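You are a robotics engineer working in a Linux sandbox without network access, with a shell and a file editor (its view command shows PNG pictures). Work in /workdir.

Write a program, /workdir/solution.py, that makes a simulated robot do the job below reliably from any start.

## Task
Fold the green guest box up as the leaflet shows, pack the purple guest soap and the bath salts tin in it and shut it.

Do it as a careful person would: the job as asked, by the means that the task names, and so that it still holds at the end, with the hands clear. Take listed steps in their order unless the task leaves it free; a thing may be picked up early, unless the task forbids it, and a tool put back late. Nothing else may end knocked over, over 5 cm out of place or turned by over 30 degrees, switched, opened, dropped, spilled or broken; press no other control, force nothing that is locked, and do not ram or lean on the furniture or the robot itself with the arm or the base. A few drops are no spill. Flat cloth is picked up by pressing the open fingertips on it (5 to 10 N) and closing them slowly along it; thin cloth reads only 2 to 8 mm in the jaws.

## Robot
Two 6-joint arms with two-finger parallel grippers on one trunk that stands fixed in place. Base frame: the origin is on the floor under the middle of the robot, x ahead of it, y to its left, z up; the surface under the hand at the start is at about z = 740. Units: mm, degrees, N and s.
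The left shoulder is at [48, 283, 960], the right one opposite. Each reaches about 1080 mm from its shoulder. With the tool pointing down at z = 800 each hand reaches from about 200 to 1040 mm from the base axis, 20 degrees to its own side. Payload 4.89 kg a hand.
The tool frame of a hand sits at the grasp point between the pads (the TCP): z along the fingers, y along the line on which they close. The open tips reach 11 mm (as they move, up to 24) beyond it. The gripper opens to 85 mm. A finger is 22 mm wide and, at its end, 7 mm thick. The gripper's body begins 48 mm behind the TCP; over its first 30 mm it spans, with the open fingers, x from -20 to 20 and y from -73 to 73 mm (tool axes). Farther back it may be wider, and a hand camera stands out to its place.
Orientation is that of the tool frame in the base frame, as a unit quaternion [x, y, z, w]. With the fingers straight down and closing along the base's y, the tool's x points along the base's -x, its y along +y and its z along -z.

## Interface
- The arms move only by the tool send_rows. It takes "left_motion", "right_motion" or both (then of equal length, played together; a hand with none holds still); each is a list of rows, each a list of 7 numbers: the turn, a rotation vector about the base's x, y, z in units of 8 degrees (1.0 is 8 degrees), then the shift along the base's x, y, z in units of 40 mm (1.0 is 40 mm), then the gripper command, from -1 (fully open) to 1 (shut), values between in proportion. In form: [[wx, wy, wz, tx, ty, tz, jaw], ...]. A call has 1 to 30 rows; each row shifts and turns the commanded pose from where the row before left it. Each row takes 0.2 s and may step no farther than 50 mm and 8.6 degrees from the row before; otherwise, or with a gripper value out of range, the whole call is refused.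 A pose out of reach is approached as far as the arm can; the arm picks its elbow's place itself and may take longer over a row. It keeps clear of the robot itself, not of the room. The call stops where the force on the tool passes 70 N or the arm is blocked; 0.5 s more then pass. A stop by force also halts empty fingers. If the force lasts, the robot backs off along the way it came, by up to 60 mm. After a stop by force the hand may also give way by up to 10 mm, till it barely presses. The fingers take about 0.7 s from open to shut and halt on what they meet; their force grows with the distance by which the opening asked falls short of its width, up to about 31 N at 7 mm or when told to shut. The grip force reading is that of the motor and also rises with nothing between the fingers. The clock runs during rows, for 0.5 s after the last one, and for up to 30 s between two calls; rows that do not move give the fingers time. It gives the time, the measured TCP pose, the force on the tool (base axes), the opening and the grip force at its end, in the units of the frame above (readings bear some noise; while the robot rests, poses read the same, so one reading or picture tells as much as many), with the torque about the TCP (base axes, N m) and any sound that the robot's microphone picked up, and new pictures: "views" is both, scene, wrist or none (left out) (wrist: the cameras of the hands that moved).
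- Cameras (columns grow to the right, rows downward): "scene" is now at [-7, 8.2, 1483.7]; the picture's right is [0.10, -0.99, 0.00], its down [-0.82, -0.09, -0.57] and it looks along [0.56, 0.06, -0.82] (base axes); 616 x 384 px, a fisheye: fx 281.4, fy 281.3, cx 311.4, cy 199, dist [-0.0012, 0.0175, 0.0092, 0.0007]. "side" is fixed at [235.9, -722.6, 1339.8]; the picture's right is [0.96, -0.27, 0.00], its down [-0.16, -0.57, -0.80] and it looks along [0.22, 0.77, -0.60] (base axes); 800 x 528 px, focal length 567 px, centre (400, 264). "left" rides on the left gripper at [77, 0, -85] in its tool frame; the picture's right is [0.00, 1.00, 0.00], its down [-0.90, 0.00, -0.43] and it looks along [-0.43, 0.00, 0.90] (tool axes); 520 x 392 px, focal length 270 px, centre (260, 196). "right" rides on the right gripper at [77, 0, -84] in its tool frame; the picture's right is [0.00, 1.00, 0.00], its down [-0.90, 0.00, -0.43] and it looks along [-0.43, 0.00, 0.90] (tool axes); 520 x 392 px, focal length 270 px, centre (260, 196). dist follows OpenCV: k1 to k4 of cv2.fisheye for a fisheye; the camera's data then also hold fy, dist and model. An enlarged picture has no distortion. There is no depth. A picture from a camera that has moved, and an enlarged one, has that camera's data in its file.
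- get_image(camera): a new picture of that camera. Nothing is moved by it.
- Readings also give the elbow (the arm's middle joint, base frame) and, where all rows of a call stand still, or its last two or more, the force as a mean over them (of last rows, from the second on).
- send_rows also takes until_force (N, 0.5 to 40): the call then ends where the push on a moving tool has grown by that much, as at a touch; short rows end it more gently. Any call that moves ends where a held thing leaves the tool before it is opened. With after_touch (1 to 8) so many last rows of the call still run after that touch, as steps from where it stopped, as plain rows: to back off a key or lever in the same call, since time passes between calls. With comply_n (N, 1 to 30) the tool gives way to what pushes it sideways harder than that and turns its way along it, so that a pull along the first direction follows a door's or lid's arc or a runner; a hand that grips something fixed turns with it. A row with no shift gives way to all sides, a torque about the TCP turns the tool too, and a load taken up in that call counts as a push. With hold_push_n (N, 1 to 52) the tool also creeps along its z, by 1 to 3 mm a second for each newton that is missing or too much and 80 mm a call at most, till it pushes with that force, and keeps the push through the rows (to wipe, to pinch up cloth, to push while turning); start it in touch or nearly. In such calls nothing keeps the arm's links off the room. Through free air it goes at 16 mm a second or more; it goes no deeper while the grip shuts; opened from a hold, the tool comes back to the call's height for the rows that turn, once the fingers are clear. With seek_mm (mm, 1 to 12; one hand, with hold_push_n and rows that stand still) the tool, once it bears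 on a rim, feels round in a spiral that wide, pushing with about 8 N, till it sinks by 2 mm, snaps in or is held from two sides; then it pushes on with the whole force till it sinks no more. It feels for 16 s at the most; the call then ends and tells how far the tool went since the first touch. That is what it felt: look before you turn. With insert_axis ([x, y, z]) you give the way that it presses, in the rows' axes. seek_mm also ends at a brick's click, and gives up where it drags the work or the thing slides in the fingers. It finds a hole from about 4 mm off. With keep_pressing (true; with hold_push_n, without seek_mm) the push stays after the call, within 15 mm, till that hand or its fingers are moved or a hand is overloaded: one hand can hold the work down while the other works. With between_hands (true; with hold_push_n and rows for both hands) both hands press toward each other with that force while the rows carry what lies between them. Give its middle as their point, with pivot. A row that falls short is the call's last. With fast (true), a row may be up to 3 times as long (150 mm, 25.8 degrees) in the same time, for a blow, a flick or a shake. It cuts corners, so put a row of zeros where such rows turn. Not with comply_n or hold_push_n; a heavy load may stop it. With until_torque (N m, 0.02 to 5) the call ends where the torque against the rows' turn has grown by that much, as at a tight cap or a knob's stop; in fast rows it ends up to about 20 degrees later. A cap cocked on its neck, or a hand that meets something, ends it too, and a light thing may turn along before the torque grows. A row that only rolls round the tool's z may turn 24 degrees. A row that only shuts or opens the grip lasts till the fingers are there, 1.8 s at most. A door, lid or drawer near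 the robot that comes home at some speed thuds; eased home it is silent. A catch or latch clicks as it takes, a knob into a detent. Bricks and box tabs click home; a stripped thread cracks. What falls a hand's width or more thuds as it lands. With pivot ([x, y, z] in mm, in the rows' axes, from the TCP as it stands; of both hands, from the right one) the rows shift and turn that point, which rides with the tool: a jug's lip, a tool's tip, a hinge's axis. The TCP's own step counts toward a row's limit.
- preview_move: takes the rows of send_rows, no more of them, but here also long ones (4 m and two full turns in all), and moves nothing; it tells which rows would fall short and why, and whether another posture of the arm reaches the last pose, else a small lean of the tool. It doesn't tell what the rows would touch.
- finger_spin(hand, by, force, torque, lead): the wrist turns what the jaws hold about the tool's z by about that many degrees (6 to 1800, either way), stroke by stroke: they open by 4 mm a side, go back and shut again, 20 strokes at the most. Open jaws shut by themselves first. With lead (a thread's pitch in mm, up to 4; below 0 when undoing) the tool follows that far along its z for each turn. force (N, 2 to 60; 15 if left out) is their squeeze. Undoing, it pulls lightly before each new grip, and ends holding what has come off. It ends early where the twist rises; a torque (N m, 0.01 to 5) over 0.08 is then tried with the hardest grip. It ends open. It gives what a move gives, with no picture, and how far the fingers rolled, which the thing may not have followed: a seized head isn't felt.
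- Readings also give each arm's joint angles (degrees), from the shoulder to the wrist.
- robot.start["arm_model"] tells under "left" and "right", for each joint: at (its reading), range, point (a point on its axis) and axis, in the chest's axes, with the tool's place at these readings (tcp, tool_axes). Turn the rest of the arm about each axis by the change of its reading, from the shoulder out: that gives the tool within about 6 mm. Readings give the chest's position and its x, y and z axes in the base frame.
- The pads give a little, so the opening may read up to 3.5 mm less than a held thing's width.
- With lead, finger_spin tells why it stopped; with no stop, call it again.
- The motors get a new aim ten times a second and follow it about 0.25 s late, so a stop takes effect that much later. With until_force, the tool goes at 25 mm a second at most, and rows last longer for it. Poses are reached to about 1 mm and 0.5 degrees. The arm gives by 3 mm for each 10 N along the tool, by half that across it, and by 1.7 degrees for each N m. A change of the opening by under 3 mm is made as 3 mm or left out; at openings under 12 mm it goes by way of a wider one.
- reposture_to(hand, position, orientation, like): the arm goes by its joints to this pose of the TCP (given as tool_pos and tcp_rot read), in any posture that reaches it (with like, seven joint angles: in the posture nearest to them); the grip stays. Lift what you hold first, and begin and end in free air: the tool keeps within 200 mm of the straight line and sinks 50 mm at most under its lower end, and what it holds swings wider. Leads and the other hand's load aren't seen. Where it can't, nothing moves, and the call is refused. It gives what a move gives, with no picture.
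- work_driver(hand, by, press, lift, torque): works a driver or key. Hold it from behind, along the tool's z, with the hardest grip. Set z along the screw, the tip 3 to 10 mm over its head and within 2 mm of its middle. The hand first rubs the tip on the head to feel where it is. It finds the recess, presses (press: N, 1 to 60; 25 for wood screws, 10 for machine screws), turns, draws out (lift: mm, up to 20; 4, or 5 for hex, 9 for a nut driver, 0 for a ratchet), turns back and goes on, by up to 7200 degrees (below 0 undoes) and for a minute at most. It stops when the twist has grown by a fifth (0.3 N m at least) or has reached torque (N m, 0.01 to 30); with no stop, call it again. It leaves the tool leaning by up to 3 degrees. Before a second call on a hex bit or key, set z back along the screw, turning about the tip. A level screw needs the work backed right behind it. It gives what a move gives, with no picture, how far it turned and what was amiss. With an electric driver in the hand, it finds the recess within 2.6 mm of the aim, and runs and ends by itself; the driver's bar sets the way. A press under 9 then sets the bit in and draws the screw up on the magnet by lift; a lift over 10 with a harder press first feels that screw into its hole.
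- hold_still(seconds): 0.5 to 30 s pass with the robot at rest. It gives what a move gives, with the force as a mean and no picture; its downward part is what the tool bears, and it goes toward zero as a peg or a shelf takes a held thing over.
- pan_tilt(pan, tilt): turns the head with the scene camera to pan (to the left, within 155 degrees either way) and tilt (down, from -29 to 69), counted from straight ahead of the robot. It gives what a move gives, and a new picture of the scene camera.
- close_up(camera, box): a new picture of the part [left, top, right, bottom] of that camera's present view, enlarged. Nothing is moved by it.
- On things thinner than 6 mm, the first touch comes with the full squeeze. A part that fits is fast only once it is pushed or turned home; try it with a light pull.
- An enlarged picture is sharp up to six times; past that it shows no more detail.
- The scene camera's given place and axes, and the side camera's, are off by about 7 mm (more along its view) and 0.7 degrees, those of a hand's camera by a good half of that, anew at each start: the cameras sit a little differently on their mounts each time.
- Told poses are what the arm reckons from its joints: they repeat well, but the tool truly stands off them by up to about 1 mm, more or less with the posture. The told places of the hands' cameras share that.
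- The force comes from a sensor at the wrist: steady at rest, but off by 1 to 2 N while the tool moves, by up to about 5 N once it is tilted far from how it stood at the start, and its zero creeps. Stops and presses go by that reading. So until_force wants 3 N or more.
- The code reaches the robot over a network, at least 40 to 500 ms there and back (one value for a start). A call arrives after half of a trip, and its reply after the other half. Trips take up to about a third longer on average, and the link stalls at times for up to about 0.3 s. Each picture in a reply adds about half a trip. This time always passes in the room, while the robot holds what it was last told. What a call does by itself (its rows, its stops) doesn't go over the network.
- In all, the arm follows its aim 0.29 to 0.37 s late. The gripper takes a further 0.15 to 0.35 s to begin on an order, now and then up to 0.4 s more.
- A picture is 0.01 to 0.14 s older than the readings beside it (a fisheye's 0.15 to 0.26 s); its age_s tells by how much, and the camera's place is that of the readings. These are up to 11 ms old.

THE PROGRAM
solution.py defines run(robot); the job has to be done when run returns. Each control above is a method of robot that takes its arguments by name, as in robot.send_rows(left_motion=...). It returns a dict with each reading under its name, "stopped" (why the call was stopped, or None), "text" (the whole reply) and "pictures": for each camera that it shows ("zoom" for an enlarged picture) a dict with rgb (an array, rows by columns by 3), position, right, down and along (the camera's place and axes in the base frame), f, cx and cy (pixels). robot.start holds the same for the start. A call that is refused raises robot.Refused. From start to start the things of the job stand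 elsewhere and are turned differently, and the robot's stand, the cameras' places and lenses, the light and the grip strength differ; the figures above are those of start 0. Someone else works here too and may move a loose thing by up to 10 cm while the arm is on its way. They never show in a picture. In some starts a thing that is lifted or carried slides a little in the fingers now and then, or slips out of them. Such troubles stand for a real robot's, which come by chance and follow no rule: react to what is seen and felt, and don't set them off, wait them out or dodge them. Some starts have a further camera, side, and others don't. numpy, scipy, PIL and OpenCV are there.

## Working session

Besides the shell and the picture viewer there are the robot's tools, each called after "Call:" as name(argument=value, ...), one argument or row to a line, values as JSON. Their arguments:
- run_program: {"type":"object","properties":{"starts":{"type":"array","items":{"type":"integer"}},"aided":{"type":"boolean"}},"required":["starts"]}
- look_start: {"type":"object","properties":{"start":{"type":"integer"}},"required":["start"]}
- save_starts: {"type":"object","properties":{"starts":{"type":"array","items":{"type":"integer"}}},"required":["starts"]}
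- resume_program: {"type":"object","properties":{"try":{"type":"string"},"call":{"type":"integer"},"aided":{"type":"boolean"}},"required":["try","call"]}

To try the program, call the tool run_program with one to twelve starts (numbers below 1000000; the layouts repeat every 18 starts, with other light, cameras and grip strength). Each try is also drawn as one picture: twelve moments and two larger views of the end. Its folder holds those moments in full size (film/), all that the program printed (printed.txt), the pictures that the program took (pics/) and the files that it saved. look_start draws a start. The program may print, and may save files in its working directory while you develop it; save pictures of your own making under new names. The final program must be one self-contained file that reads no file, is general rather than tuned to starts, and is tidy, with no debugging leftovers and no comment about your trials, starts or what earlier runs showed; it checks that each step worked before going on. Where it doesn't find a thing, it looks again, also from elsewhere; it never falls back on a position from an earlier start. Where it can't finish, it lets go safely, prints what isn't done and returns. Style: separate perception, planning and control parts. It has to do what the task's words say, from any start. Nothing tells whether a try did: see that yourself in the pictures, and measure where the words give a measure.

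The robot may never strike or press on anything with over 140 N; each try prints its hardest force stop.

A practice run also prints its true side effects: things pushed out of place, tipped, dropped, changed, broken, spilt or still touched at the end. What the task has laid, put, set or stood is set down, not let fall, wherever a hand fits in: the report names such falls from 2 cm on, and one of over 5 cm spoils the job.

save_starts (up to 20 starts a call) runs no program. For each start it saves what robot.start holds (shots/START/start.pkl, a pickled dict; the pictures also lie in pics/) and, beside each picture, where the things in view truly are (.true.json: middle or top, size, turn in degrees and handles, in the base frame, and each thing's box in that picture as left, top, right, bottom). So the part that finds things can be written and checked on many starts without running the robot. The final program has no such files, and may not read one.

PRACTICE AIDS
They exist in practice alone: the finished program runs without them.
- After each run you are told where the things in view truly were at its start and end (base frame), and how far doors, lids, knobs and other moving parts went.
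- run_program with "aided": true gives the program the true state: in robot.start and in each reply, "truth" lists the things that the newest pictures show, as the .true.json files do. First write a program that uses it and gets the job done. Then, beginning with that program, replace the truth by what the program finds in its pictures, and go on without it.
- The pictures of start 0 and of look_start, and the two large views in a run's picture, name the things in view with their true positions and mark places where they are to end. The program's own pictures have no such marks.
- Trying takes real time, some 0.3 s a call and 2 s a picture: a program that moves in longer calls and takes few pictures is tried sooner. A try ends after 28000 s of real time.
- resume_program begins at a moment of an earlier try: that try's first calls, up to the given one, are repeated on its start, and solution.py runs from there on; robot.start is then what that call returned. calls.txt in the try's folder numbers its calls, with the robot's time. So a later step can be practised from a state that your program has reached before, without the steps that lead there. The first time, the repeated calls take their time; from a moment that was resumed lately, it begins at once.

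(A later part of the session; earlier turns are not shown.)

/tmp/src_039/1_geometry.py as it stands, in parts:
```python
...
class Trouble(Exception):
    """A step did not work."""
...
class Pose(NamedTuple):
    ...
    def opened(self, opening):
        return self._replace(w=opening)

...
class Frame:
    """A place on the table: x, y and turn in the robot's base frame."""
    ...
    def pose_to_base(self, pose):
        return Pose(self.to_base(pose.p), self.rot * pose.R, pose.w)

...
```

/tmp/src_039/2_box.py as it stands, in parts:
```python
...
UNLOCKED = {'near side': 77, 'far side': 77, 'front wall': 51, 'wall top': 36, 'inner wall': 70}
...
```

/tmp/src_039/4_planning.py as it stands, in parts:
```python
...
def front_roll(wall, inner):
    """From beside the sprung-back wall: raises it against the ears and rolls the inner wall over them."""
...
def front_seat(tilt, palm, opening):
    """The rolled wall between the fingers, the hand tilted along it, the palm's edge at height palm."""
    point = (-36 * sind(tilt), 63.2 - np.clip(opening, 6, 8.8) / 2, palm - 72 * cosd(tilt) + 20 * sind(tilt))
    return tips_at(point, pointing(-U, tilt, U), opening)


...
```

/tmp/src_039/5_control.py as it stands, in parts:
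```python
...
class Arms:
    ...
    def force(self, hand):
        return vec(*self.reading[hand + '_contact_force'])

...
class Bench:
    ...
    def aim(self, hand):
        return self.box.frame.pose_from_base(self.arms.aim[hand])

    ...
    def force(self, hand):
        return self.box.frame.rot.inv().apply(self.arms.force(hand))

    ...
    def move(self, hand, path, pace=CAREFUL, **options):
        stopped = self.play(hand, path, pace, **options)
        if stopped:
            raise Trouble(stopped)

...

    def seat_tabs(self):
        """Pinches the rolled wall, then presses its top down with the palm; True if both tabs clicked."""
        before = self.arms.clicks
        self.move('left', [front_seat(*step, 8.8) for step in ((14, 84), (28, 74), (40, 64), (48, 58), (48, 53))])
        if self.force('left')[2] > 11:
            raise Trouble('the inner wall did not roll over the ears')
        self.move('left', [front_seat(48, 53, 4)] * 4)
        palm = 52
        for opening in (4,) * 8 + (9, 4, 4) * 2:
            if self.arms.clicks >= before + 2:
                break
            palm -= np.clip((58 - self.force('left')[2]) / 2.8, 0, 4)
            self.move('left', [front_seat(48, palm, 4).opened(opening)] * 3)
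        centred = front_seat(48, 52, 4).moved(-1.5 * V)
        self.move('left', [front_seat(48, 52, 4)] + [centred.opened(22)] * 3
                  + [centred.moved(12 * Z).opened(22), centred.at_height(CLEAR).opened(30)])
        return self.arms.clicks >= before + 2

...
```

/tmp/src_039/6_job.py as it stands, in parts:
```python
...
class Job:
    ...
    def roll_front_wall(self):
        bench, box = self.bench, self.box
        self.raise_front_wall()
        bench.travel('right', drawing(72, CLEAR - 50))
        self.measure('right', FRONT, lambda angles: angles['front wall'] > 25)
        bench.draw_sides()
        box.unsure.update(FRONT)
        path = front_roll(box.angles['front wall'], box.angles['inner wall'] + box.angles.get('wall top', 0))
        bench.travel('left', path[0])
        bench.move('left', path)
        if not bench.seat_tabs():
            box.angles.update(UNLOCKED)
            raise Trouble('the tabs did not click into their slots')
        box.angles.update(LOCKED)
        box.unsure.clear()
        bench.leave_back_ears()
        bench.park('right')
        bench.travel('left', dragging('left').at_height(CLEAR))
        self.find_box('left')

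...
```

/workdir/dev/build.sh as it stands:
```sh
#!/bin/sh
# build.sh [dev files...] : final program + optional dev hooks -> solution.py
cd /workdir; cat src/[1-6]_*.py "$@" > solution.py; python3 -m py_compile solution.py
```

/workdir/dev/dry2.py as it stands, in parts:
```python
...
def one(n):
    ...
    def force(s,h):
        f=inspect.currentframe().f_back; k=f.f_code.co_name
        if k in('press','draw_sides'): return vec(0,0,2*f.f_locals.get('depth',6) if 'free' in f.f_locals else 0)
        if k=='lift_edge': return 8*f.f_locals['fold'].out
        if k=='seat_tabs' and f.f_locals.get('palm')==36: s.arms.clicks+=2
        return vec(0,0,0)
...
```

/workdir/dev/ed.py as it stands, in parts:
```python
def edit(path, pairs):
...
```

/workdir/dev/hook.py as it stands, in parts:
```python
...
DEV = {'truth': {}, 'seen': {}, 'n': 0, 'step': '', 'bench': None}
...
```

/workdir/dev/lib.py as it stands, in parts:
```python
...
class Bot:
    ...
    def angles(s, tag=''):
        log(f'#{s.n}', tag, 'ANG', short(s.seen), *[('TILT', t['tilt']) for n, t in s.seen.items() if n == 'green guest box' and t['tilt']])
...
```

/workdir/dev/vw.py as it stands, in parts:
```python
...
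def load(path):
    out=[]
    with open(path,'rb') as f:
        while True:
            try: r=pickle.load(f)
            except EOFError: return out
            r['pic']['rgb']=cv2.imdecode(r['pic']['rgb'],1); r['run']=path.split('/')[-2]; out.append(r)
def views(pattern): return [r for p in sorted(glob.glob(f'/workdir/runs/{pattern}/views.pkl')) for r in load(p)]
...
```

View /workdir/runs/039_start20/film.png

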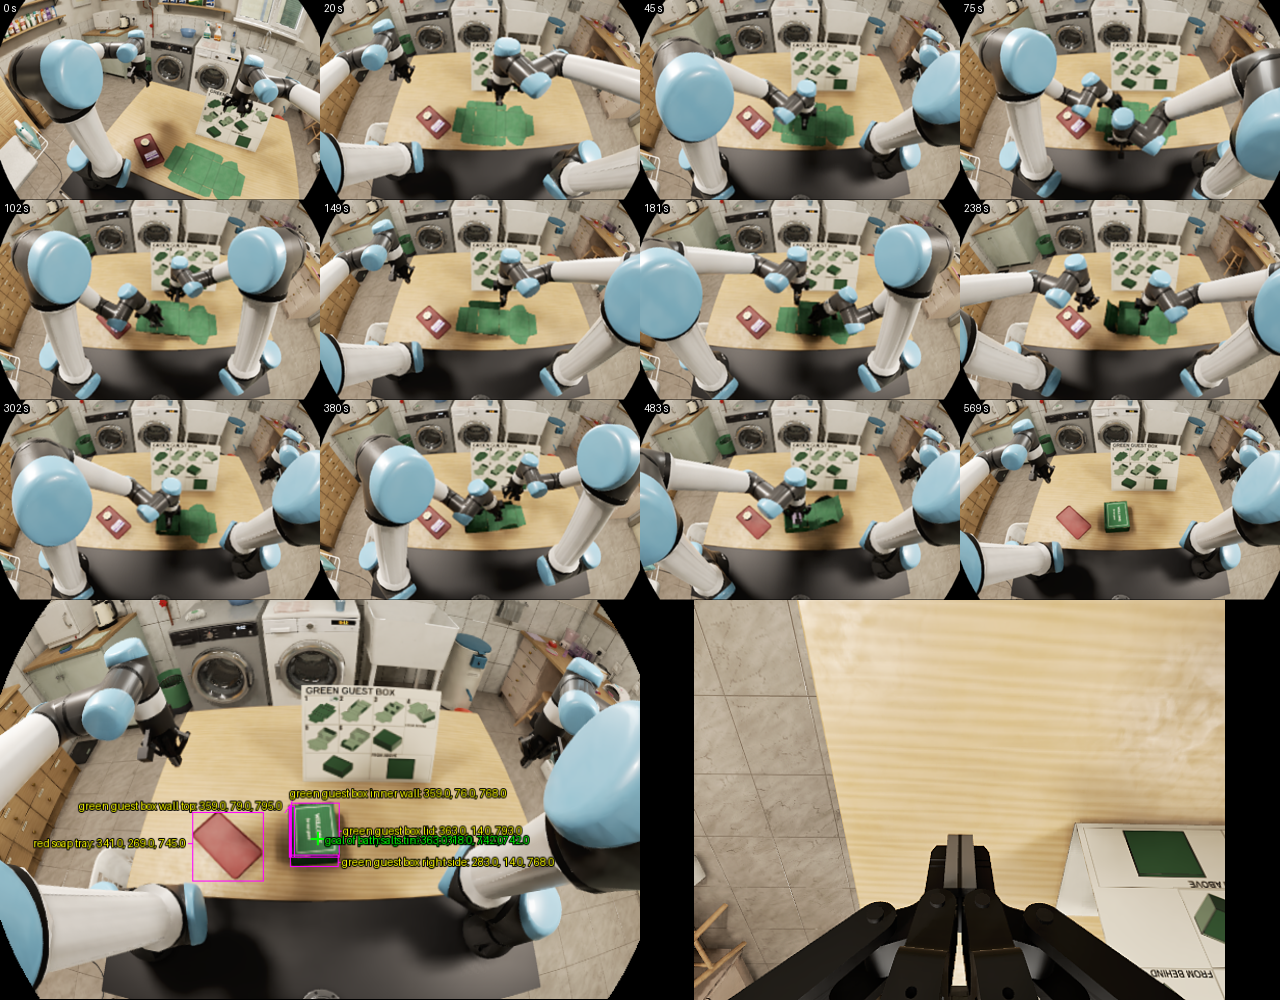

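```bash
cd /workdir; grep -n '== roll\|roll_front_wall t' runs/039_start36/log.txt | cut -c1-100; sed -n '92,99p' runs/039_start36/calls.txt | cut -c1-100; python3 - <<'E'
import pickle
f=open('/workdir/runs/039_start36/views.pkl','rb')
while True:
    r=pickle.load(f)
    if r['n']>100: print(r['n'],list(r['prior'])); break
open('/workdir/dev/e22.py','w').write(f'''
PROBE = ('seat_tabs', 'trial')
def trial(b):
    b.move('left', [front_seat(*step, 8.8) for step in ((14, 84), (28, 74), (40, 64), (48, 58), (48, 53))])
    palm = 52
    for opening in OPENINGS:
        if b.arms.clicks >= 2: break
        palm -= np.clip((58 - b.force('left')[2]) / 2.8, 0, 4)
        b.move('left', [front_seat(48, palm, 4).opened(opening)] * 3)
def steps(self):
    b = self.bench; self.box.frame = Frame(*{[float(x) for x in r['prior']]}); DEV['n'] = 96
    b.arms.aim['left'] = self.box.frame.pose_to_base(front_roll(41, 26)[-1]); b.arms.clicks = 0
    return [('x', lambda: trial(b))]
''')
E
echo "OPENINGS = (8.8,) * 7 + (4,) * 3" > /tmp/o.py; python3 dev/resume.py 039_start36 $(grep '== roll' runs/039_start36/log.txt | head -1 | sed 's/#\([0-9]*\).*/\1/') dev/e22.py /tmp/o.py
```

```text
92:#81 == roll_front_wall  t157
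99:  #89 roll_front_wall t180 R(0.2 -58.8 111.4) e(0.2 0.2 0.7) F(0 1 1) w85.0 
104:  #93 roll_front_wall t208 L(-0.2 159.1 54.5) e(-0.2 -0.6 -1.6) F(1 -0 0) w0.0 
105:  #95 roll_front_wall t214 L(-0.1 56.4 22.8) e(-0.2 -0.5 -0.5) F(0 -3 -1) w12.3 
118:  #109 roll_front_wall t238 L(0.2 -0.7 100.9) e(0.2 -0.7 0.8) F(0 1 1) w76.4 
92 205.7 s send_rows
93 207.6 s send_rows
94 213.1 s send_rows
95 214.1 s send_rows
96 216.3 s send_rows
97 218.0 s send_rows
98 219.5 s send_rows
99 220.9 s send_rows
110 [np.float64(457.7652085988118), np.float64(-191.7566460365618), np.float64(10.87858289487066)]
roll_front_wall  {'near side': 75, 'far side': 73, 'near back ear': 92, 'far back ear': 93, 'near front ear': 88, 'far front ear': 87, 'inner wall': 27} set() ['near front ear']
```

Call:
resume_program(
  try="039_start36",
  call=95,
  aided=true,
)

```text
start 36: the program ran to its end; ended at 240 s after 24 calls; force stops 0; side effects: guest box front is still touched; guest box inner is still touched; picture: runs/040_start36/film.png
truly, at the start (base frame, mm): green guest box middle [439.0, -79.0, 741.0], turned 179.0 degrees; purple guest soap middle [494.0, 216.0, 754.0], turned 87.0 degrees; green guest box inside top [439.0, -81.0, 742.0], turned 179.0 degrees; bath salts tin middle [398.0, 226.0, 754.0], turned 76.0 degrees; guest box leaflet middle [719.0, -43.0, 873.0], turned -77.0 degrees; green guest box left lid wing middle [533.0, -260.0, 741.0], turned to 0.0 degrees (shut 90.0, open 0.0); green guest box left back ear middle [545.0, -170.0, 741.0], turned to 0.0 degrees (shut 90.0, open 0.0); green guest box left side middle [547.0, -82.0, 741.0], turned to -0.0 degrees (shut 90.0, open 0.0); green guest box lid middle [435.0, -254.0,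 741.0], turned to -0.0 degrees (shut 90.0, open 0.0); red soap tray middle [446.0, 221.0, 745.0], turned 84.0 degrees; green guest box back wall middle [437.0, -169.0, 741.0], turned to -0.0 degrees (shut 90.0, open 0.0); green guest box lid flap middle [433.0, -335.0, 741.0], turned to -0.0 degrees (shut 90.0, open 0.0); green guest box left front ear middle [549.0, 7.0, 741.0], turned to -0.0 degrees (shut 90.0, open 0.0); green guest box right lid wing middle [337.0, -255.0, 741.0], turned to 0.0 degrees (shut 90.0, open 0.0); green guest box inner wall middle [443.0, 68.0, 741.0], turned to -0.0 degrees (shut 90.0, open 0.0); green guest box right back ear middle [330.0, -165.0, 741.0], turned to 0.0 degrees (shut 90.0, open 0.0)
truly, at the end (base frame, mm): green guest box middle [459.0, 281.0, 989.0], turned -180.0 degrees; purple guest soap middle [494.0, 216.0, 754.0], turned 87.0 degrees; green guest box inside top [458.0, 280.0, 990.0], turned -180.0 degrees; bath salts tin middle [398.0, 226.0, 754.0], turned 76.0 degrees; green guest box inner wall middle [439.0, 339.0, 1011.0], turned to 121.7 degrees (shut 90.0, open 0.0); green guest box front wall middle [441.0, 343.0, 1009.0], turned to 90.3 degrees (shut 90.0, open 0.0); green guest box wall top middle [422.0, 341.0, 1030.0], turned to 58.0 degrees (shut 90.0, open 0.0); green guest box right front ear middle [404.0, 341.0, 974.0], turned to 89.8 degrees (shut 90.0, open 0.0); green guest box left front ear middle [480.0, 341.0, 1043.0], turned to 89.8 degrees (shut 90.0, open 0.0); green guest box right side middle [381.0, 281.0, 956.0], turned to 91.3 degrees (shut 90.0, open 0.0); green guest box left side middle [501.0, 281.0, 1063.0], turned to 91.3 degrees (shut 90.0, open 0.0); green guest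 box right back ear middle [403.0, 221.0, 974.0], turned to 90.0 degrees (shut 90.0, open 0.0); green guest box left back ear middle [480.0, 222.0, 1043.0], turned to 92.2 degrees (shut 90.0, open 0.0); green guest box back wall middle [463.0, 192.0, 985.0], turned to -13.8 degrees (shut 90.0, open 0.0); green guest box lid middle [478.0, 110.0, 968.0], turned to -2.2 degrees (shut 90.0, open 0.0); green guest box right lid wing middle [406.0, 106.0, 902.0], turned to 1.1 degrees (shut 90.0, open 0.0)
truly, parts that move: green guest box left lid wing turns from 90 (shut) to 0 (open) degrees: 0 at the start, 0 to 0 on the way, 0 at the end; green guest box left back ear turns from 90 (shut) to 0 (open) degrees: 0 at the start, -0.6 to 170.7 on the way, 92.2 at the end; green guest box left side turns from 90 (shut) to 0 (open) degrees: -0 at the start, -0 to 91.6 on the way, 91.3 at the end; green guest box lid turns from 90 (shut) to 0 (open) degrees: -0 at the start, -2.2 to -0 on the way, -2.2 at the end; green guest box back wall turns from 90 (shut) to 0 (open) degrees: -0 at the start, -13.8 to 0.2 on the way, -13.8 at the end; green guest box lid flap turns from 90 (shut) to 0 (open) degrees: -0 at the start, -0 to -0 on the way, 0 at the end; green guest box left front ear turns from 90 (shut) to 0 (open) degrees: -0 at the start, -0.5 to 90.1 on the way, 89.8 at the end; green guest box right lid wing turns from 90 (shut) to 0 (open) degrees: 0 at the start, 0 to 1.1 on the way, 1.1 at the end
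CRASH Trouble('the right arm does not reach')
```

```bash
cd /workdir; sed 's/left_mean force.*\] //; s/FBE.*FW=/FW=/; s/NBE.*WT/WT/' runs/040*/log.txt | cut -c1-170 | head -20
```

```text
#96 == <lambda>  t0
  #97 trial t217 L(-26.9 58.7 20.3) e(-0.2 -0.2 0.6) F(-2 -1 4) w9.1  | FW=90 IW=128 WT=46 (-2.1 2.0 1.3)
  #99 trial t218 L(-26.5 59.1 17.3) e(0.1 -1.1 2.9) F(-5 -2 12) w8.7  | FW=90 IW=127 WT=49 (-2.1 2.0 1.3)
  #101 trial t220 L(-26.0 59.0 15.9) e(0.5 -1.3 5.7) F(-5 -1 18) w9.1  | FW=90 IW=113 WT=63 (-2.1 2.0 1.3)
  #103 trial t221 L(-25.5 58.9 14.0) e(0.8 -1.3 8.0) F(-7 1 26) w9.7  | FW=90 IW=102 WT=74 (-2.1 2.0 1.3)
  #105 trial t223 L(-24.8 58.7 13.0) e(1.2 -1.5 11.3) F(-10 3 37) w9.7  | FW=90 IW=102 WT=75 (-2.1 2.0 1.3)
  #107 trial t224 L(-24.3 58.7 12.2) e(1.6 -1.5 14.6) F(-11 4 46) w9.7  | FW=90 IW=102 WT=75 (-2.1 2.0 1.3)
  #109 trial t226 L(-23.7 58.4 11.0) e(1.9 -1.6 17.7) F(-12 6 56) w10.1  | FW=90 IW=102 WT=75 (-2.1 2.0 1.3)
  #111 trial t227 L(-23.5 58.4 10.9) e(2.0 -1.7 18.3) F(-13 8 59) w10.1  | FW=90 IW=102 WT=75 (-2.1 2.0 1.3)
  #113 trial t229 L(-23.5 58.8 10.8) e(2.1 -1.4 18.2) F(-12 8 56) w10.1  | FW=90 IW=102 WT=75 (-2.1 2.0 1.3)
  #115 trial t230 L(-23.5 58.8 10.8) e(2.1 -1.4 19.0) F(-13 7 59) w9.7  | FW=90 IW=102 WT=75 (-2.1 2.0 1.3)
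  #117 trial t232 L(-23.5 58.8 10.8) e(2.1 -1.4 19.0) F(-13 7 59) w9.7  | FW=90 IW=102 WT=75 (-2.1 2.0 1.3)
  #119 park t236 L(74.2 526.8 248.5) e(1.3 -0.6 -1.3) F(1 -0 -0) w6.5 
  #120 park t240 R(-100.4 -383.2 293.3) e(0.0 0.0 0.0) F(1 -1 1) w0.0 the right arm does not reach
CRASH Traceback (most recent call last):
  File "solution.py", line 1714, in run
    try: _run(Spy(robot))
         ~~~~^^^^^^^^^^^^
  File "solution.py", line 1599, in run
    job.bench.park(*HANDS)
```

```bash
cd /workdir; python3 - <<'E'
exec(open('dev/ed.py').read())
edit('5_control.py',[
(("    def seat_tabs(self):","        centred = front_seat"),
'''    def pinch_front_wall(self):
        """Tilts the hand along the rolled wall until the palm is just over it, and closes on it."""
        self.move('left', [front_seat(*step, 8.8) for step in ((14, 84), (28, 74), (40, 64), (48, 58), (48, 53))])
        if self.force('left')[2] > 12:
            raise Trouble('the inner wall did not roll over the ears')
        self.move('left', [front_seat(48, 53, 4)] * 4)

    def seat_tabs(self):
        """Presses the pinched wall's top down with the palm, harder step by step; True if both tabs clicked."""
        before, palm = self.arms.clicks, 52
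        for opening in (4,) * 9 + (9,) * 2:
            if self.arms.clicks >= before + 2:
                break
            palm -= np.clip((62 - self.force('left')[2]) / 3, 0, 4)
            self.move('left', [front_seat(48, palm, 4).opened(opening)] * 3)
'''),
])
edit('6_job.py',[
("""        if not bench.seat_tabs():
            box.angles.update(UNLOCKED)
""","""        bench.pinch_front_wall()
        box.angles.update(UNLOCKED)
        if not bench.seat_tabs():
"""),
])
s=open('dev/dry2.py').read()
s=s.replace("f.f_locals.get('palm')==36","f.f_locals.get('palm')==40")
open('dev/dry2.py','w').write(s)
E
sed -n '/def seat_tabs/,/def holds/p' src/5_control.py; python3 dev/dry2.py 5 | cut -c1-150;  dev/build.sh dev/hook.py
```

```text
    def seat_tabs(self):
        """Presses the pinched wall's top down with the palm, harder step by step; True if both tabs clicked."""
        before, palm = self.arms.clicks, 52
        for opening in (4,) * 9 + (9,) * 2:
            if self.arms.clicks >= before + 2:
                break
            palm -= np.clip((62 - self.force('left')[2]) / 3, 0, 4)
            self.move('left', [front_seat(48, palm, 4).opened(opening)] * 3)
        centred = front_seat(48, 52, 4).moved(-1.5 * V)
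        self.move('left', [front_seat(48, 52, 4)] + [centred.opened(22)] * 3
                  + [centred.moved(12 * Z).opened(22), centred.at_height(CLEAR).opened(30)])
        return self.arms.clicks >= before + 2

    def holds(self, item):
5 [ 400. -186.    7.] t=375 joint 5 near wing/right j2; arms 9 roll_front_wall/link/w3; leaflet 24 far wing/right f-1; table 34 crease_back_wall/right
```

Call:
run_program(
  starts=[23,27,28,29],
  aided=true,
)

```text
start 23: the program ran to its end; ended at 473 s after 234 calls; force stops 0; side effects: none; picture: runs/041_start23/film.png
truly, at the start (base frame, mm): green guest box middle [400.0, -186.0, 741.0], turned -173.0 degrees; purple guest soap middle [447.0, 164.0, 754.0], turned -144.0 degrees; green guest box inside top [400.0, -188.0, 742.0], turned -173.0 degrees; bath salts tin middle [499.0, 84.0, 754.0], turned -155.0 degrees; guest box leaflet middle [712.0, -228.0, 873.0], turned -88.0 degrees; green guest box left back ear middle [517.0, -262.0, 741.0], turned to 0.0 degrees (shut 90.0, open 0.0); red soap tray middle [473.0, 124.0, 745.0], turned -147.0 degrees; green guest box left lid wing middle [518.0, -352.0, 741.0], turned to 0.0 degrees (shut 90.0, open 0.0); green guest box left side middle [507.0, -174.0, 741.0], turned to -0.0 degrees (shut 90.0, open 0.0); green guest box back wall middle [410.0, -275.0, 741.0], turned to -0.0 degrees (shut 90.0, open 0.0); green guest box lid middle [420.0, -360.0, 741.0], turned to -0.0 degrees (shut 90.0, open 0.0); green guest box left front ear middle [497.0, -86.0, 741.0], turned to -0.0 degrees (shut 90.0, open 0.0); green guest box lid flap middle [430.0, -441.0, 741.0], turned to -0.0 degrees (shut 90.0, open 0.0); green guest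 box front wall middle [390.0, -98.0, 741.0], turned to -0.0 degrees (shut 90.0, open 0.0); green guest box right back ear middle [303.0, -287.0, 741.0], turned to 0.0 degrees (shut 90.0, open 0.0); green guest box right lid wing middle [324.0, -374.0, 741.0], turned to 0.0 degrees (shut 90.0, open 0.0)
truly, at the end (base frame, mm): green guest box middle [476.0, -91.0, 741.0], turned 168.0 degrees; purple guest soap middle [449.0, -88.0, 751.0], turned 168.0 degrees; green guest box inside top [476.0, -92.0, 742.0], turned 168.0 degrees; bath salts tin middle [513.0, -101.0, 752.0], turned -155.0 degrees; red soap tray middle [473.0, 124.0, 745.0], turned -147.0 degrees; green guest box wall top middle [488.0, -32.0, 795.0], turned to 88.2 degrees (shut 90.0, open 0.0); green guest box right front ear middle [438.0, -22.0, 767.0], turned to 89.6 degrees (shut 90.0, open 0.0); green guest box front wall middle [489.0, -30.0, 768.0], turned to 89.5 degrees (shut 90.0, open 0.0)
truly, parts that move: green guest box left back ear turns from 90 (shut) to 0 (open) degrees: 0 at the start, -0.3 to 118.1 on the way, 89.6 at the end; green guest box left lid wing turns from 90 (shut) to 0 (open) degrees: 0 at the start, 0 to 95.5 on the way, 94.7 at the end; green guest box left side turns from 90 (shut) to 0 (open) degrees: -0 at the start, -0 to 91.6 on the way, 89.3 at the end; green guest box back wall turns from 90 (shut) to 0 (open) degrees: -0 at the start, -0 to 89.4 on the way, 89.4 at the end; green guest box lid turns from 90 (shut) to 0 (open) degrees: -0 at the start, -0.2 to 92.4 on the way, 92.4 at the end; green guest box left front ear turns from 90 (shut) to 0 (open) degrees: -0 at the start, -0.3 to 163.7 on the way, 89.6 at the end; green guest box lid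 flap turns from 90 (shut) to 0 (open) degrees: -0 at the start, -0 to 103 on the way, 87.7 at the end; green guest box front wall turns from 90 (shut) to 0 (open) degrees: -0 at the start, -0 to 90.6 on the way, 89.5 at the end
The box is folded, packed and shut.

start 27: the program ran to its end; ended at 483 s after 238 calls; force stops 0; side effects: none; picture: runs/041_start27/film.png
truly, at the start (base frame, mm): green guest box middle [401.0, -24.0, 741.0], turned -172.0 degrees; purple guest soap middle [381.0, 232.0, 754.0], turned 99.0 degrees; green guest box inside top [401.0, -26.0, 742.0], turned -172.0 degrees; bath salts tin middle [286.0, 223.0, 754.0], turned 88.0 degrees; guest box leaflet middle [678.0, 3.0, 873.0], turned -89.0 degrees; green guest box left back ear middle [520.0, -97.0, 741.0], turned to 0.0 degrees (shut 90.0, open 0.0); green guest box left lid wing middle [523.0, -187.0, 741.0], turned to 0.0 degrees (shut 90.0, open 0.0); green guest box left side middle [508.0, -9.0, 741.0], turned to -0.0 degrees (shut 90.0, open 0.0); green guest box back wall middle [413.0, -113.0, 741.0], turned to -0.0 degrees (shut 90.0, open 0.0); green guest box lid middle [425.0, -197.0, 741.0], turned to -0.0 degrees (shut 90.0, open 0.0); green guest box left front ear middle [495.0, 79.0, 741.0], turned to -0.0 degrees (shut 90.0, open 0.0); green guest box lid flap middle [437.0, -278.0, 741.0], turned to -0.0 degrees (shut 90.0, open 0.0); green guest box front wall middle [388.0, 64.0, 741.0], turned to -0.0 degrees (shut 90.0, open 0.0); green guest box right back ear middle [307.0, -127.0, 741.0], turned to 0.0 degrees (shut 90.0, open 0.0); green guest box right lid wing middle [329.0, -214.0, 741.0], turned to 0.0 degrees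 (shut 90.0, open 0.0); green guest box wall top middle [384.0, 93.0, 741.0], turned to -0.0 degrees (shut 90.0, open 0.0)
truly, at the end (base frame, mm): green guest box middle [442.0, -68.0, 741.0], turned -179.0 degrees; purple guest soap middle [414.0, -71.0, 751.0], turned -179.0 degrees; green guest box inside top [442.0, -69.0, 742.0], turned -179.0 degrees; bath salts tin middle [482.0, -69.0, 752.0], turned 88.0 degrees; red soap tray middle [334.0, 228.0, 745.0], turned 96.0 degrees; green guest box wall top middle [441.0, -8.0, 795.0], turned to 91.9 degrees (shut 90.0, open 0.0); green guest box front wall middle [441.0, -6.0, 768.0], turned to 89.5 degrees (shut 90.0, open 0.0); green guest box inner wall middle [441.0, -11.0, 768.0], turned to 87.3 degrees (shut 90.0, open 0.0); green guest box right front ear middle [390.0, -9.0, 767.0], turned to 89.6 degrees (shut 90.0, open 0.0); green guest box lid flap middle [441.0, -14.0, 771.0], turned to 87.0 degrees (shut 90.0, open 0.0); green guest box left front ear middle [492.0, -7.0, 767.0], turned to 89.6 degrees (shut 90.0, open 0.0)
truly, parts that move: green guest box left back ear turns from 90 (shut) to 0 (open) degrees: 0 at the start, -0.2 to 171.8 on the way, 89.7 at the end; green guest box left lid wing turns from 90 (shut) to 0 (open) degrees: 0 at the start, 0 to 95.6 on the way, 95.3 at the end; green guest box left side turns from 90 (shut) to 0 (open) degrees: -0 at the start, -0 to 91.8 on the way, 91.3 at the end; green guest box back wall turns from 90 (shut) to 0 (open) degrees: -0 at the start, -0 to 87.8 on the way, 87.8 at the end; green guest box lid turns from 90 (shut) to 0 (open) degrees: -0 at the start, -0.2 to 92.9 on the way, 92.8 at the end; green guest box left front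 ear turns from 90 (shut) to 0 (open) degrees: -0 at the start, -0.2 to 90.1 on the way, 89.6 at the end; green guest box lid flap turns from 90 (shut) to 0 (open) degrees: -0 at the start, -0 to 99.2 on the way, 87 at the end; green guest box front wall turns from 90 (shut) to 0 (open) degrees: -0 at the start, -0 to 90.6 on the way, 89.5 at the end
The box is folded, packed and shut.

start 28: the program ran to its end; ended at 487 s after 221 calls; force stops 0; side effects: none; picture: runs/041_start28/film.png
truly, at the start (base frame, mm): green guest box middle [365.0, -28.0, 741.0], turned 165.0 degrees; purple guest soap middle [472.0, 342.0, 754.0], turned 154.0 degrees; green guest box inside top [365.0, -30.0, 742.0], turned 165.0 degrees; bath salts tin middle [426.0, 257.0, 754.0], turned 143.0 degrees; guest box leaflet middle [676.0, -108.0, 873.0], turned -99.0 degrees; green guest box left side middle [470.0, -56.0, 741.0], turned to -0.0 degrees (shut 90.0, open 0.0); green guest box left front ear middle [492.0, 30.0, 741.0], turned to -0.0 degrees (shut 90.0, open 0.0); green guest box left back ear middle [447.0, -142.0, 741.0], turned to 0.0 degrees (shut 90.0, open 0.0); red soap tray middle [449.0, 299.0, 745.0], turned 151.0 degrees; green guest box front wall middle [388.0, 58.0, 741.0], turned to -0.0 degrees (shut 90.0, open 0.0); green guest box left lid wing middle [414.0, -225.0, 741.0], turned to 0.0 degrees (shut 90.0, open 0.0); green guest box back wall middle [342.0, -115.0, 741.0], turned to -0.0 degrees (shut 90.0, open 0.0); green guest box wall top middle [395.0, 86.0, 741.0], turned to -0.0 degrees (shut 90.0, open 0.0); green guest box inner wall middle [403.0, 114.0, 741.0], turned to -0.0 degrees (shut 90.0, open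 0.0); green guest box lid middle [320.0, -197.0, 741.0], turned to -0.0 degrees (shut 90.0, open 0.0); green guest box right side middle [261.0, -1.0, 741.0], turned to -0.0 degrees (shut 90.0, open 0.0)
truly, at the end (base frame, mm): green guest box middle [367.0, 27.0, 741.0], turned -176.0 degrees; purple guest soap middle [339.0, 23.0, 751.0], turned -175.0 degrees; green guest box inside top [367.0, 26.0, 742.0], turned -176.0 degrees; bath salts tin middle [407.0, 28.0, 752.0], turned 144.0 degrees; red soap tray middle [449.0, 300.0, 745.0], turned 151.0 degrees; green guest box wall top middle [362.0, 87.0, 795.0], turned to 91.2 degrees (shut 90.0, open 0.0); green guest box left front ear middle [413.0, 91.0, 767.0], turned to 89.6 degrees (shut 90.0, open 0.0); green guest box front wall middle [362.0, 89.0, 768.0], turned to 89.5 degrees (shut 90.0, open 0.0); green guest box inner wall middle [363.0, 84.0, 768.0], turned to 88.1 degrees (shut 90.0, open 0.0); green guest box lid flap middle [363.0, 81.0, 769.0], turned to 86.3 degrees (shut 90.0, open 0.0); green guest box right front ear middle [311.0, 83.0, 767.0], turned to 89.6 degrees (shut 90.0, open 0.0); green guest box lid middle [367.0, 22.0, 794.0], turned to 93.5 degrees (shut 90.0, open 0.0); green guest box left lid wing middle [443.0, 30.0, 773.0], turned to 95.0 degrees (shut 90.0, open 0.0); green guest box left side middle [447.0, 33.0, 768.0], turned to 91.2 degrees (shut 90.0, open 0.0); green guest box right lid wing middle [291.0, 19.0, 773.0], turned to 94.9 degrees (shut 90.0, open 0.0); green guest box right side middle [287.0, 21.0, 768.0], turned to 91.3 degrees (shut 90.0, open 0.0)
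truly, parts that move: green guest box left side turns from 90 (shut) to 0 (open) degrees: -0 at the start, -0 to 91.6 on the way, 91.2 at the end; green guest box left front ear turns from 90 (shut) to 0 (open) degrees: -0 at the start, -0.1 to 90.1 on the way, 89.6 at the end; green guest box left back ear turns from 90 (shut) to 0 (open) degrees: 0 at the start, -0.2 to 171.2 on the way, 90 at the end; green guest box front wall turns from 90 (shut) to 0 (open) degrees: -0 at the start, -0 to 90.6 on the way, 89.5 at the end; green guest box left lid wing turns from 90 (shut) to 0 (open) degrees: 0 at the start, 0 to 95.5 on the way, 95 at the end; green guest box back wall turns from 90 (shut) to 0 (open) degrees: -0 at the start, -0.1 to 87.9 on the way, 87.9 at the end; green guest box wall top turns from 90 (shut) to 0 (open) degrees: -0 at the start, -0.8 to 92.4 on the way, 91.2 at the end; green guest box inner wall turns from 90 (shut) to 0 (open) degrees: -0 at the start, -0 to 134.4 on the way, 88.1 at the end
The box is folded, packed and shut.

start 29: the program ran to its end; ended at 466 s after 224 calls; force stops 0; side effects: none; picture: runs/041_start29/film.png
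truly, at the start (base frame, mm): green guest box middle [429.0, -29.0, 741.0], turned 153.0 degrees; purple guest soap middle [479.0, 272.0, 754.0], turned 81.0 degrees; green guest box inside top [429.0, -30.0, 742.0], turned 153.0 degrees; bath salts tin middle [385.0, 292.0, 754.0], turned 70.0 degrees; green guest box left side middle [526.0, -78.0, 741.0], turned to -0.0 degrees (shut 90.0, open 0.0); guest box leaflet middle [742.0, -35.0, 873.0], turned -86.0 degrees; green guest box left back ear middle [486.0, -156.0, 741.0], turned to 0.0 degrees (shut 90.0, open 0.0); red soap tray middle [432.0, 282.0, 745.0], turned 78.0 degrees; green guest box left front ear middle [566.0, 2.0, 741.0], turned to -0.0 degrees (shut 90.0, open 0.0); green guest box back wall middle [389.0, -109.0, 741.0], turned to -0.0 degrees (shut 90.0, open 0.0); green guest box left lid wing middle [437.0, -232.0, 741.0], turned to 0.0 degrees (shut 90.0, open 0.0); green guest box front wall middle [470.0, 51.0, 741.0], turned to -0.0 degrees (shut 90.0, open 0.0); green guest box wall top middle [483.0, 77.0, 741.0], turned to -0.0 degrees (shut 90.0, open 0.0); green guest box lid middle [351.0, -185.0, 741.0], turned to -0.0 degrees (shut 90.0, open 0.0); green guest box inner wall middle [496.0, 103.0, 741.0], turned to -0.0 degrees (shut 90.0, open 0.0); green guest box right side middle [333.0, 20.0, 741.0], turned to -0.0 degrees (shut 90.0, open 0.0)
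truly, at the end (base frame, mm): green guest box middle [456.0, -31.0, 741.0], turned 172.0 degrees; purple guest soap middle [427.0, -27.0, 751.0], turned -8.0 degrees; green guest box inside top [456.0, -32.0, 742.0], turned 172.0 degrees; bath salts tin middle [494.0, -39.0, 752.0], turned 71.0 degrees; red soap tray middle [432.0, 282.0, 745.0], turned 78.0 degrees; green guest box wall top middle [464.0, 29.0, 795.0], turned to 90.6 degrees (shut 90.0, open 0.0); green guest box right front ear middle [413.0, 35.0, 767.0], turned to 89.6 degrees (shut 90.0, open 0.0); green guest box front wall middle [464.0, 31.0, 768.0], turned to 89.5 degrees (shut 90.0, open 0.0); green guest box inner wall middle [463.0, 26.0, 768.0], turned to 88.6 degrees (shut 90.0, open 0.0); green guest box lid flap middle [463.0, 22.0, 770.0], turned to 86.8 degrees (shut 90.0, open 0.0); green guest box left front ear middle [514.0, 22.0, 767.0], turned to 89.6 degrees (shut 90.0, open 0.0); green guest box lid middle [455.0, -37.0, 794.0], turned to 93.1 degrees (shut 90.0, open 0.0); green guest box right lid wing middle [381.0, -24.0, 774.0], turned to 95.1 degrees (shut 90.0, open 0.0); green guest box right side middle [376.0, -21.0, 768.0], turned to 91.3 degrees (shut 90.0, open 0.0)
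truly, parts that move: green guest box left side turns from 90 (shut) to 0 (open) degrees: -0 at the start, -0 to 92.7 on the way, 91.3 at the end; green guest box left back ear turns from 90 (shut) to 0 (open) degrees: 0 at the start, -0.2 to 172 on the way, 90 at the end; green guest box left front ear turns from 90 (shut) to 0 (open) degrees: -0 at the start, -0.2 to 90.1 on the way, 89.6 at the end; green guest box back wall turns from 90 (shut) to 0 (open) degrees: -0 at the start, -0 to 87.8 on the way, 87.8 at the end; green guest box left lid wing turns from 90 (shut) to 0 (open) degrees: 0 at the start, 0 to 95.5 on the way, 95.2 at the end; green guest box front wall turns from 90 (shut) to 0 (open) degrees: -0 at the start, -0 to 90.5 on the way, 89.5 at the end; green guest box wall top turns from 90 (shut) to 0 (open) degrees: -0 at the start, -0 to 91.8 on the way, 90.6 at the end; green guest box lid turns from 90 (shut) to 0 (open) degrees: -0 at the start, -0.2 to 93.2 on the way, 93.1 at the end
The box is folded, packed and shut.
```

```bash
cd /workdir; python3 dev/sum.py 041
```

```text
041_start23 t=438 drags=3  clickF(-8 9 45) MOVED#122(near wing)('-5.0', '-14.4', '-0.2') LF#233(shut_lid)
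    NS75:73 FS73:73 NBE92:92 FBE91:92 NFE88:87 FFE90:90 IW28:26 FW41:39/IW26:26 NW98:95 FW-1:95 FW96:95 F52:50 BW25:25/L0:0 L92:92
    The box is folded, packed and shut.
041_start27 t=448 drags=1  LF#29(near side) LF#89(roll_front_wall) clickF(-9 1 53) LF#118(near wing) LF#126(near wing) 
   pack soap: #182 !! Trouble the soap does not lie in its place 
    NS73:73 FS73:72 NBE91:92 FBE94:95 NFE88:87 FFE88:87 IW28:25 FW41:41/IW26:26 NW-1:95 NW96:95 FW-1:95 FW96:95 F51:49 BW25:26/L1:0 L92:92
    The box is folded, packed and shut.
041_start28 t=450 drags=2  clickF(-3 7 46)
    NS73:73 FS73:73 NBE90:91 FBE95:96 NFE88:88 FFE90:90 IW28:26 FW46:45/IW22:26 NW98:95 FW-1:95 FW96:95 F51:49 BW24:24/L0:0 L92:93
    The box is folded, packed and shut.
041_start29 t=430 drags=2  clickF(-5 2 45)
    NS76:75 FS73:73 NBE94:95 FBE95:96 NFE90:89 FFE88:87 IW27:26 FW40:41/IW32:26 NW97:95 FW-1:95 FW96:95 F51:49 BW25:25/L1:0 L92:93
    The box is folded, packed and shut.
```

```bash
cd /workdir; awk '/== pack soap/{p=1} /== pack tin/{p=0} p' runs/041_start27/log.txt | grep -v 'park t\|lift_off t\|let_go' | sed 's/BW=.*//; s/left_mean.*//' | cut -c1-130; cat dev/vw.py | cut -c1-200 | head -40
```

```text
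#163 == pack soap t362
  #166 search t377 L(-79.2 294.4 169.4) e(1.1 -1.1 -0.6) F(0 1 0) w85.0 
#167 ITEM soap floor 5.0 (-1.8 1.8 -0.6) ('true', '(-55.6 295.9 14.0)', 0)
  #168 fetch t380 L(-57.0 298.1 85.9) e(0.2 0.4 0.8) F(0 0 0) w76.4 
#169 ITEM soap floor 5.0 (-1.2 3.2 -0.3) ('true', '(-55.6 295.9 14.0)', 0)
  #170 pick t382 L(-56.9 299.3 34.9) e(-0.2 0.2 -0.3) F(0 1 0) w62.4 
  #171 pick t383 L(-56.9 299.3 15.6) e(-0.2 0.1 0.4) F(-0 1 1) w62.4 
  #172 pick t385 L(-57.0 299.2 12.5) e(-0.3 0.1 0.5) F(0 0 0) w46.0  
  #173 carry t389 L(-29.9 -2.5 72.4) e(0.3 0.6 -0.2) F(0 1 -0) w46.0 
#174 LOC err(-1.7 1.8 0.1) truemoved(2.1 -2.2 -0.4) 
#175 ITEM soap floor 65.38993635560476 (-9.0 0.6 180.8) ('true', '(-26.2 -3.3 70.0)', 2)
  #176 carry t391 L(-24.8 -3.1 72.5) e(0.4 -0.2 -0.1) F(-1 1 -1) w46.0 
  #177 set_down t392 L(-25.5 -3.4 32.7) e(-0.5 -0.3 0.2) F(1 1 0) w46.0 
  #178 set_down t394 L(-25.1 -3.3 13.3) e(0.0 0.0 0.0) F(-0 1 1) w46.0 stopped in row 1 (left hand): the force on the tool changed
  #179 set_down t396 L(-25.2 -3.2 100.4) e(-0.1 0.1 0.3) F(0 1 0) w52.4 
  #180 pack t398 L(-29.6 -2.8 101.5) e(0.5 0.0 -0.2) F(0 1 0) w52.4 
#181 LOC err(-1.7 2.0 0.2) truemoved(1.7 -1.9 -0.1) 
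#182 ITEM soap floor 1.5 (-2.8 0.9 179.8) ('true', '(-21.2 -4.5 11.0)', 0)
#182 !! Trouble the soap does not lie in its place 
#185 == pack soap t404
  #186 search t406 L(-82.3 296.6 170.1) e(-0.7 1.3 0.2) F(0 1 0) w84.8 
#187 ITEM soap floor 5.0 None ('true', '(-21.2 -4.5 11.0)', 0)
  #188 search t408 L(19.9 -0.6 171.1) e(-0.1 -0.7 1.2) F(-0 0 0) w84.8 
#189 ITEM soap floor 1.5 (-1.9 1.2 180.9) ('true', '(-21.2 -4.5 11.0)', 0)
  #190 fetch t410 L(-22.7 -3.2 84.3) e(0.5 0.2 -0.7) F(-0 1 0) w76.0 
#191 ITEM soap floor 1.5 (-2.6 1.0 179.9) ('true', '(-21.2 -4.5 11.0)', 0)
  #192 pick t412 L(-24.3 -3.5 31.8) e(-0.7 0 0.2) F(0 0 1) w62.0 
  #193 pick t414 L(-24.3 -3.4 12.5) e(-0.7 0.1 0.9) F(0 0 0) w62.0 
  #194 pick t416 L(-24.3 -3.5 9.3) e(-0.7 0.1 0.8) F(0 0 1) w46.0  
  #195 carry t417 L(-30.0 -3.1 72.8) e(0.1 -0.1 0.2) F(0 1 -0) w46.0 
#196 LOC err(-1.7 1.5 0.1) truemoved(1.7 -2.0 -0.2) 
#197 ITEM soap floor 65.7891445933206 (-3.6 1.1 179.2) ('true', '(-27.1 -3.9 75.0)', 0)
  #198 carry t419 L(-29.7 -2.7 72.8) e(-0.5 0.3 0.2) F(0 0 -0) w46.0 
  #199 set_down t420 L(-29.2 -3.2 33.2) e(-0.1 -0.1 0.7) F(0 1 -0) w46.0 
  #200 set_down t422 L(-29.0 -3.4 9.0) e(0.0 0.0 0.0) F(1 1 1) w46.0 stopped in row 1 (left hand): the force on the tool changed b
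  #201 set_down t425 L(-29.4 -3.2 100.3) e(-0.5 0.2 0.2) F(1 0 0) w52.4 
  #202 pack t426 L(-30.7 -2.8 101.4) e(-0.6 0.1 -0.3) F(0 1 0) w52.4 
#203 LOC err(-1.8 2.7 0.2) truemoved(1.7 -1.5 -0.1) 
#204 ITEM soap floor 1.5 (-2.5 1.8 179.3) ('true', '(-26.1 -6.1 11.0)', 0)
"""helpers for offline work on views.pkl"""
import glob,pickle,sys,time,numpy as np
for f in sorted(glob.glob('/workdir/src/[1234]_*.py')): exec(open(f).read())
np.set_printoptions(precision=1,suppress=True,linewidth=220)
def load(path):
    out=[]
    with open(path,'rb') as f:
        while True:
            try: r=pickle.load(f)
            except EOFError: return out
            r['pic']['rgb']=cv2.imdecode(r['pic']['rgb'],1); r['run']=path.split('/')[-2]; out.append(r)
def views(pattern): return [r for p in sorted(glob.glob(f'/workdir/runs/{pattern}/views.pkl')) for r in load(p)]
def overlay(r,frame=None,angles=None,mount=None,scale=1,col=(255,0,255)):
    v=View(r['pic'],r['mount'] if mount is None else mount); im=cv2.resize(r['pic']['rgb'],None,fx=scale,fy=scale,interpolation=cv2.INTER_CUBIC)
    frame=frame or (r['true'] is not None and Frame(*r['true']))
    if frame and col:
        for p in box_shape(r['true_angles'] if angles is None else angles).values():
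            px=(v.project(frame.to_base(p))+.5)*scale-.5
            cv2.polylines(im,[np.round(np.clip(px,-5e3,5e3)*16).astype(np.int32)],True,col,1,cv2.LINE_AA,4)
    cv2.putText(im,f"{r['run'][4:]} #{r['n']} {r['cam']} {r['step']}",(4,14),0,.5,(255,255,0),1)
    return im
def sheet(ims,cols,path='/workdir/dev/a.png'):
    h,w=ims[0].shape[:2]; ims=[cv2.resize(i,(w,h)) for i in ims]; ims+=[np.zeros_like(ims[0])]*(-len(ims)%cols)
    cv2.imwrite(path,np.vstack([np.hstack(ims[i:i+cols]) for i in range(0,len(ims),cols)])[...,::-1])
def matches_img(r,frame,angles,mount,scale=2,reach=2.5):
    v=View(r['pic'],mount); m=EdgeMatches(v,frame,angles,reach); im=overlay(r,scale=scale,col=None)
    e=m.misses(frame,panel_moves(angles))
    for p,ee,w in zip(m.found,e,m.weights): cv2.circle(im,tuple(np.round((p+.5)*scale-.5).astype(int)),2,(255,0,0) if abs(ee)>1.3 else (0,255,255) if w==1 else (255,255,0),-1)
    cv2.putText(im,f'{len(e)}/{len(m.expected)}',(4,34),0,.5,(255,255,0),1)
    return im
```

```bash
cd /workdir; ls dev/*.png pics 2>/dev/null | head -30
```

```text
dev/a.png
dev/b.png
dev/m0.png
dev/m1.png

pics:
```

```bash
cd /workdir; dev/build.sh dev/hook.py
```

```text
(no output)
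```

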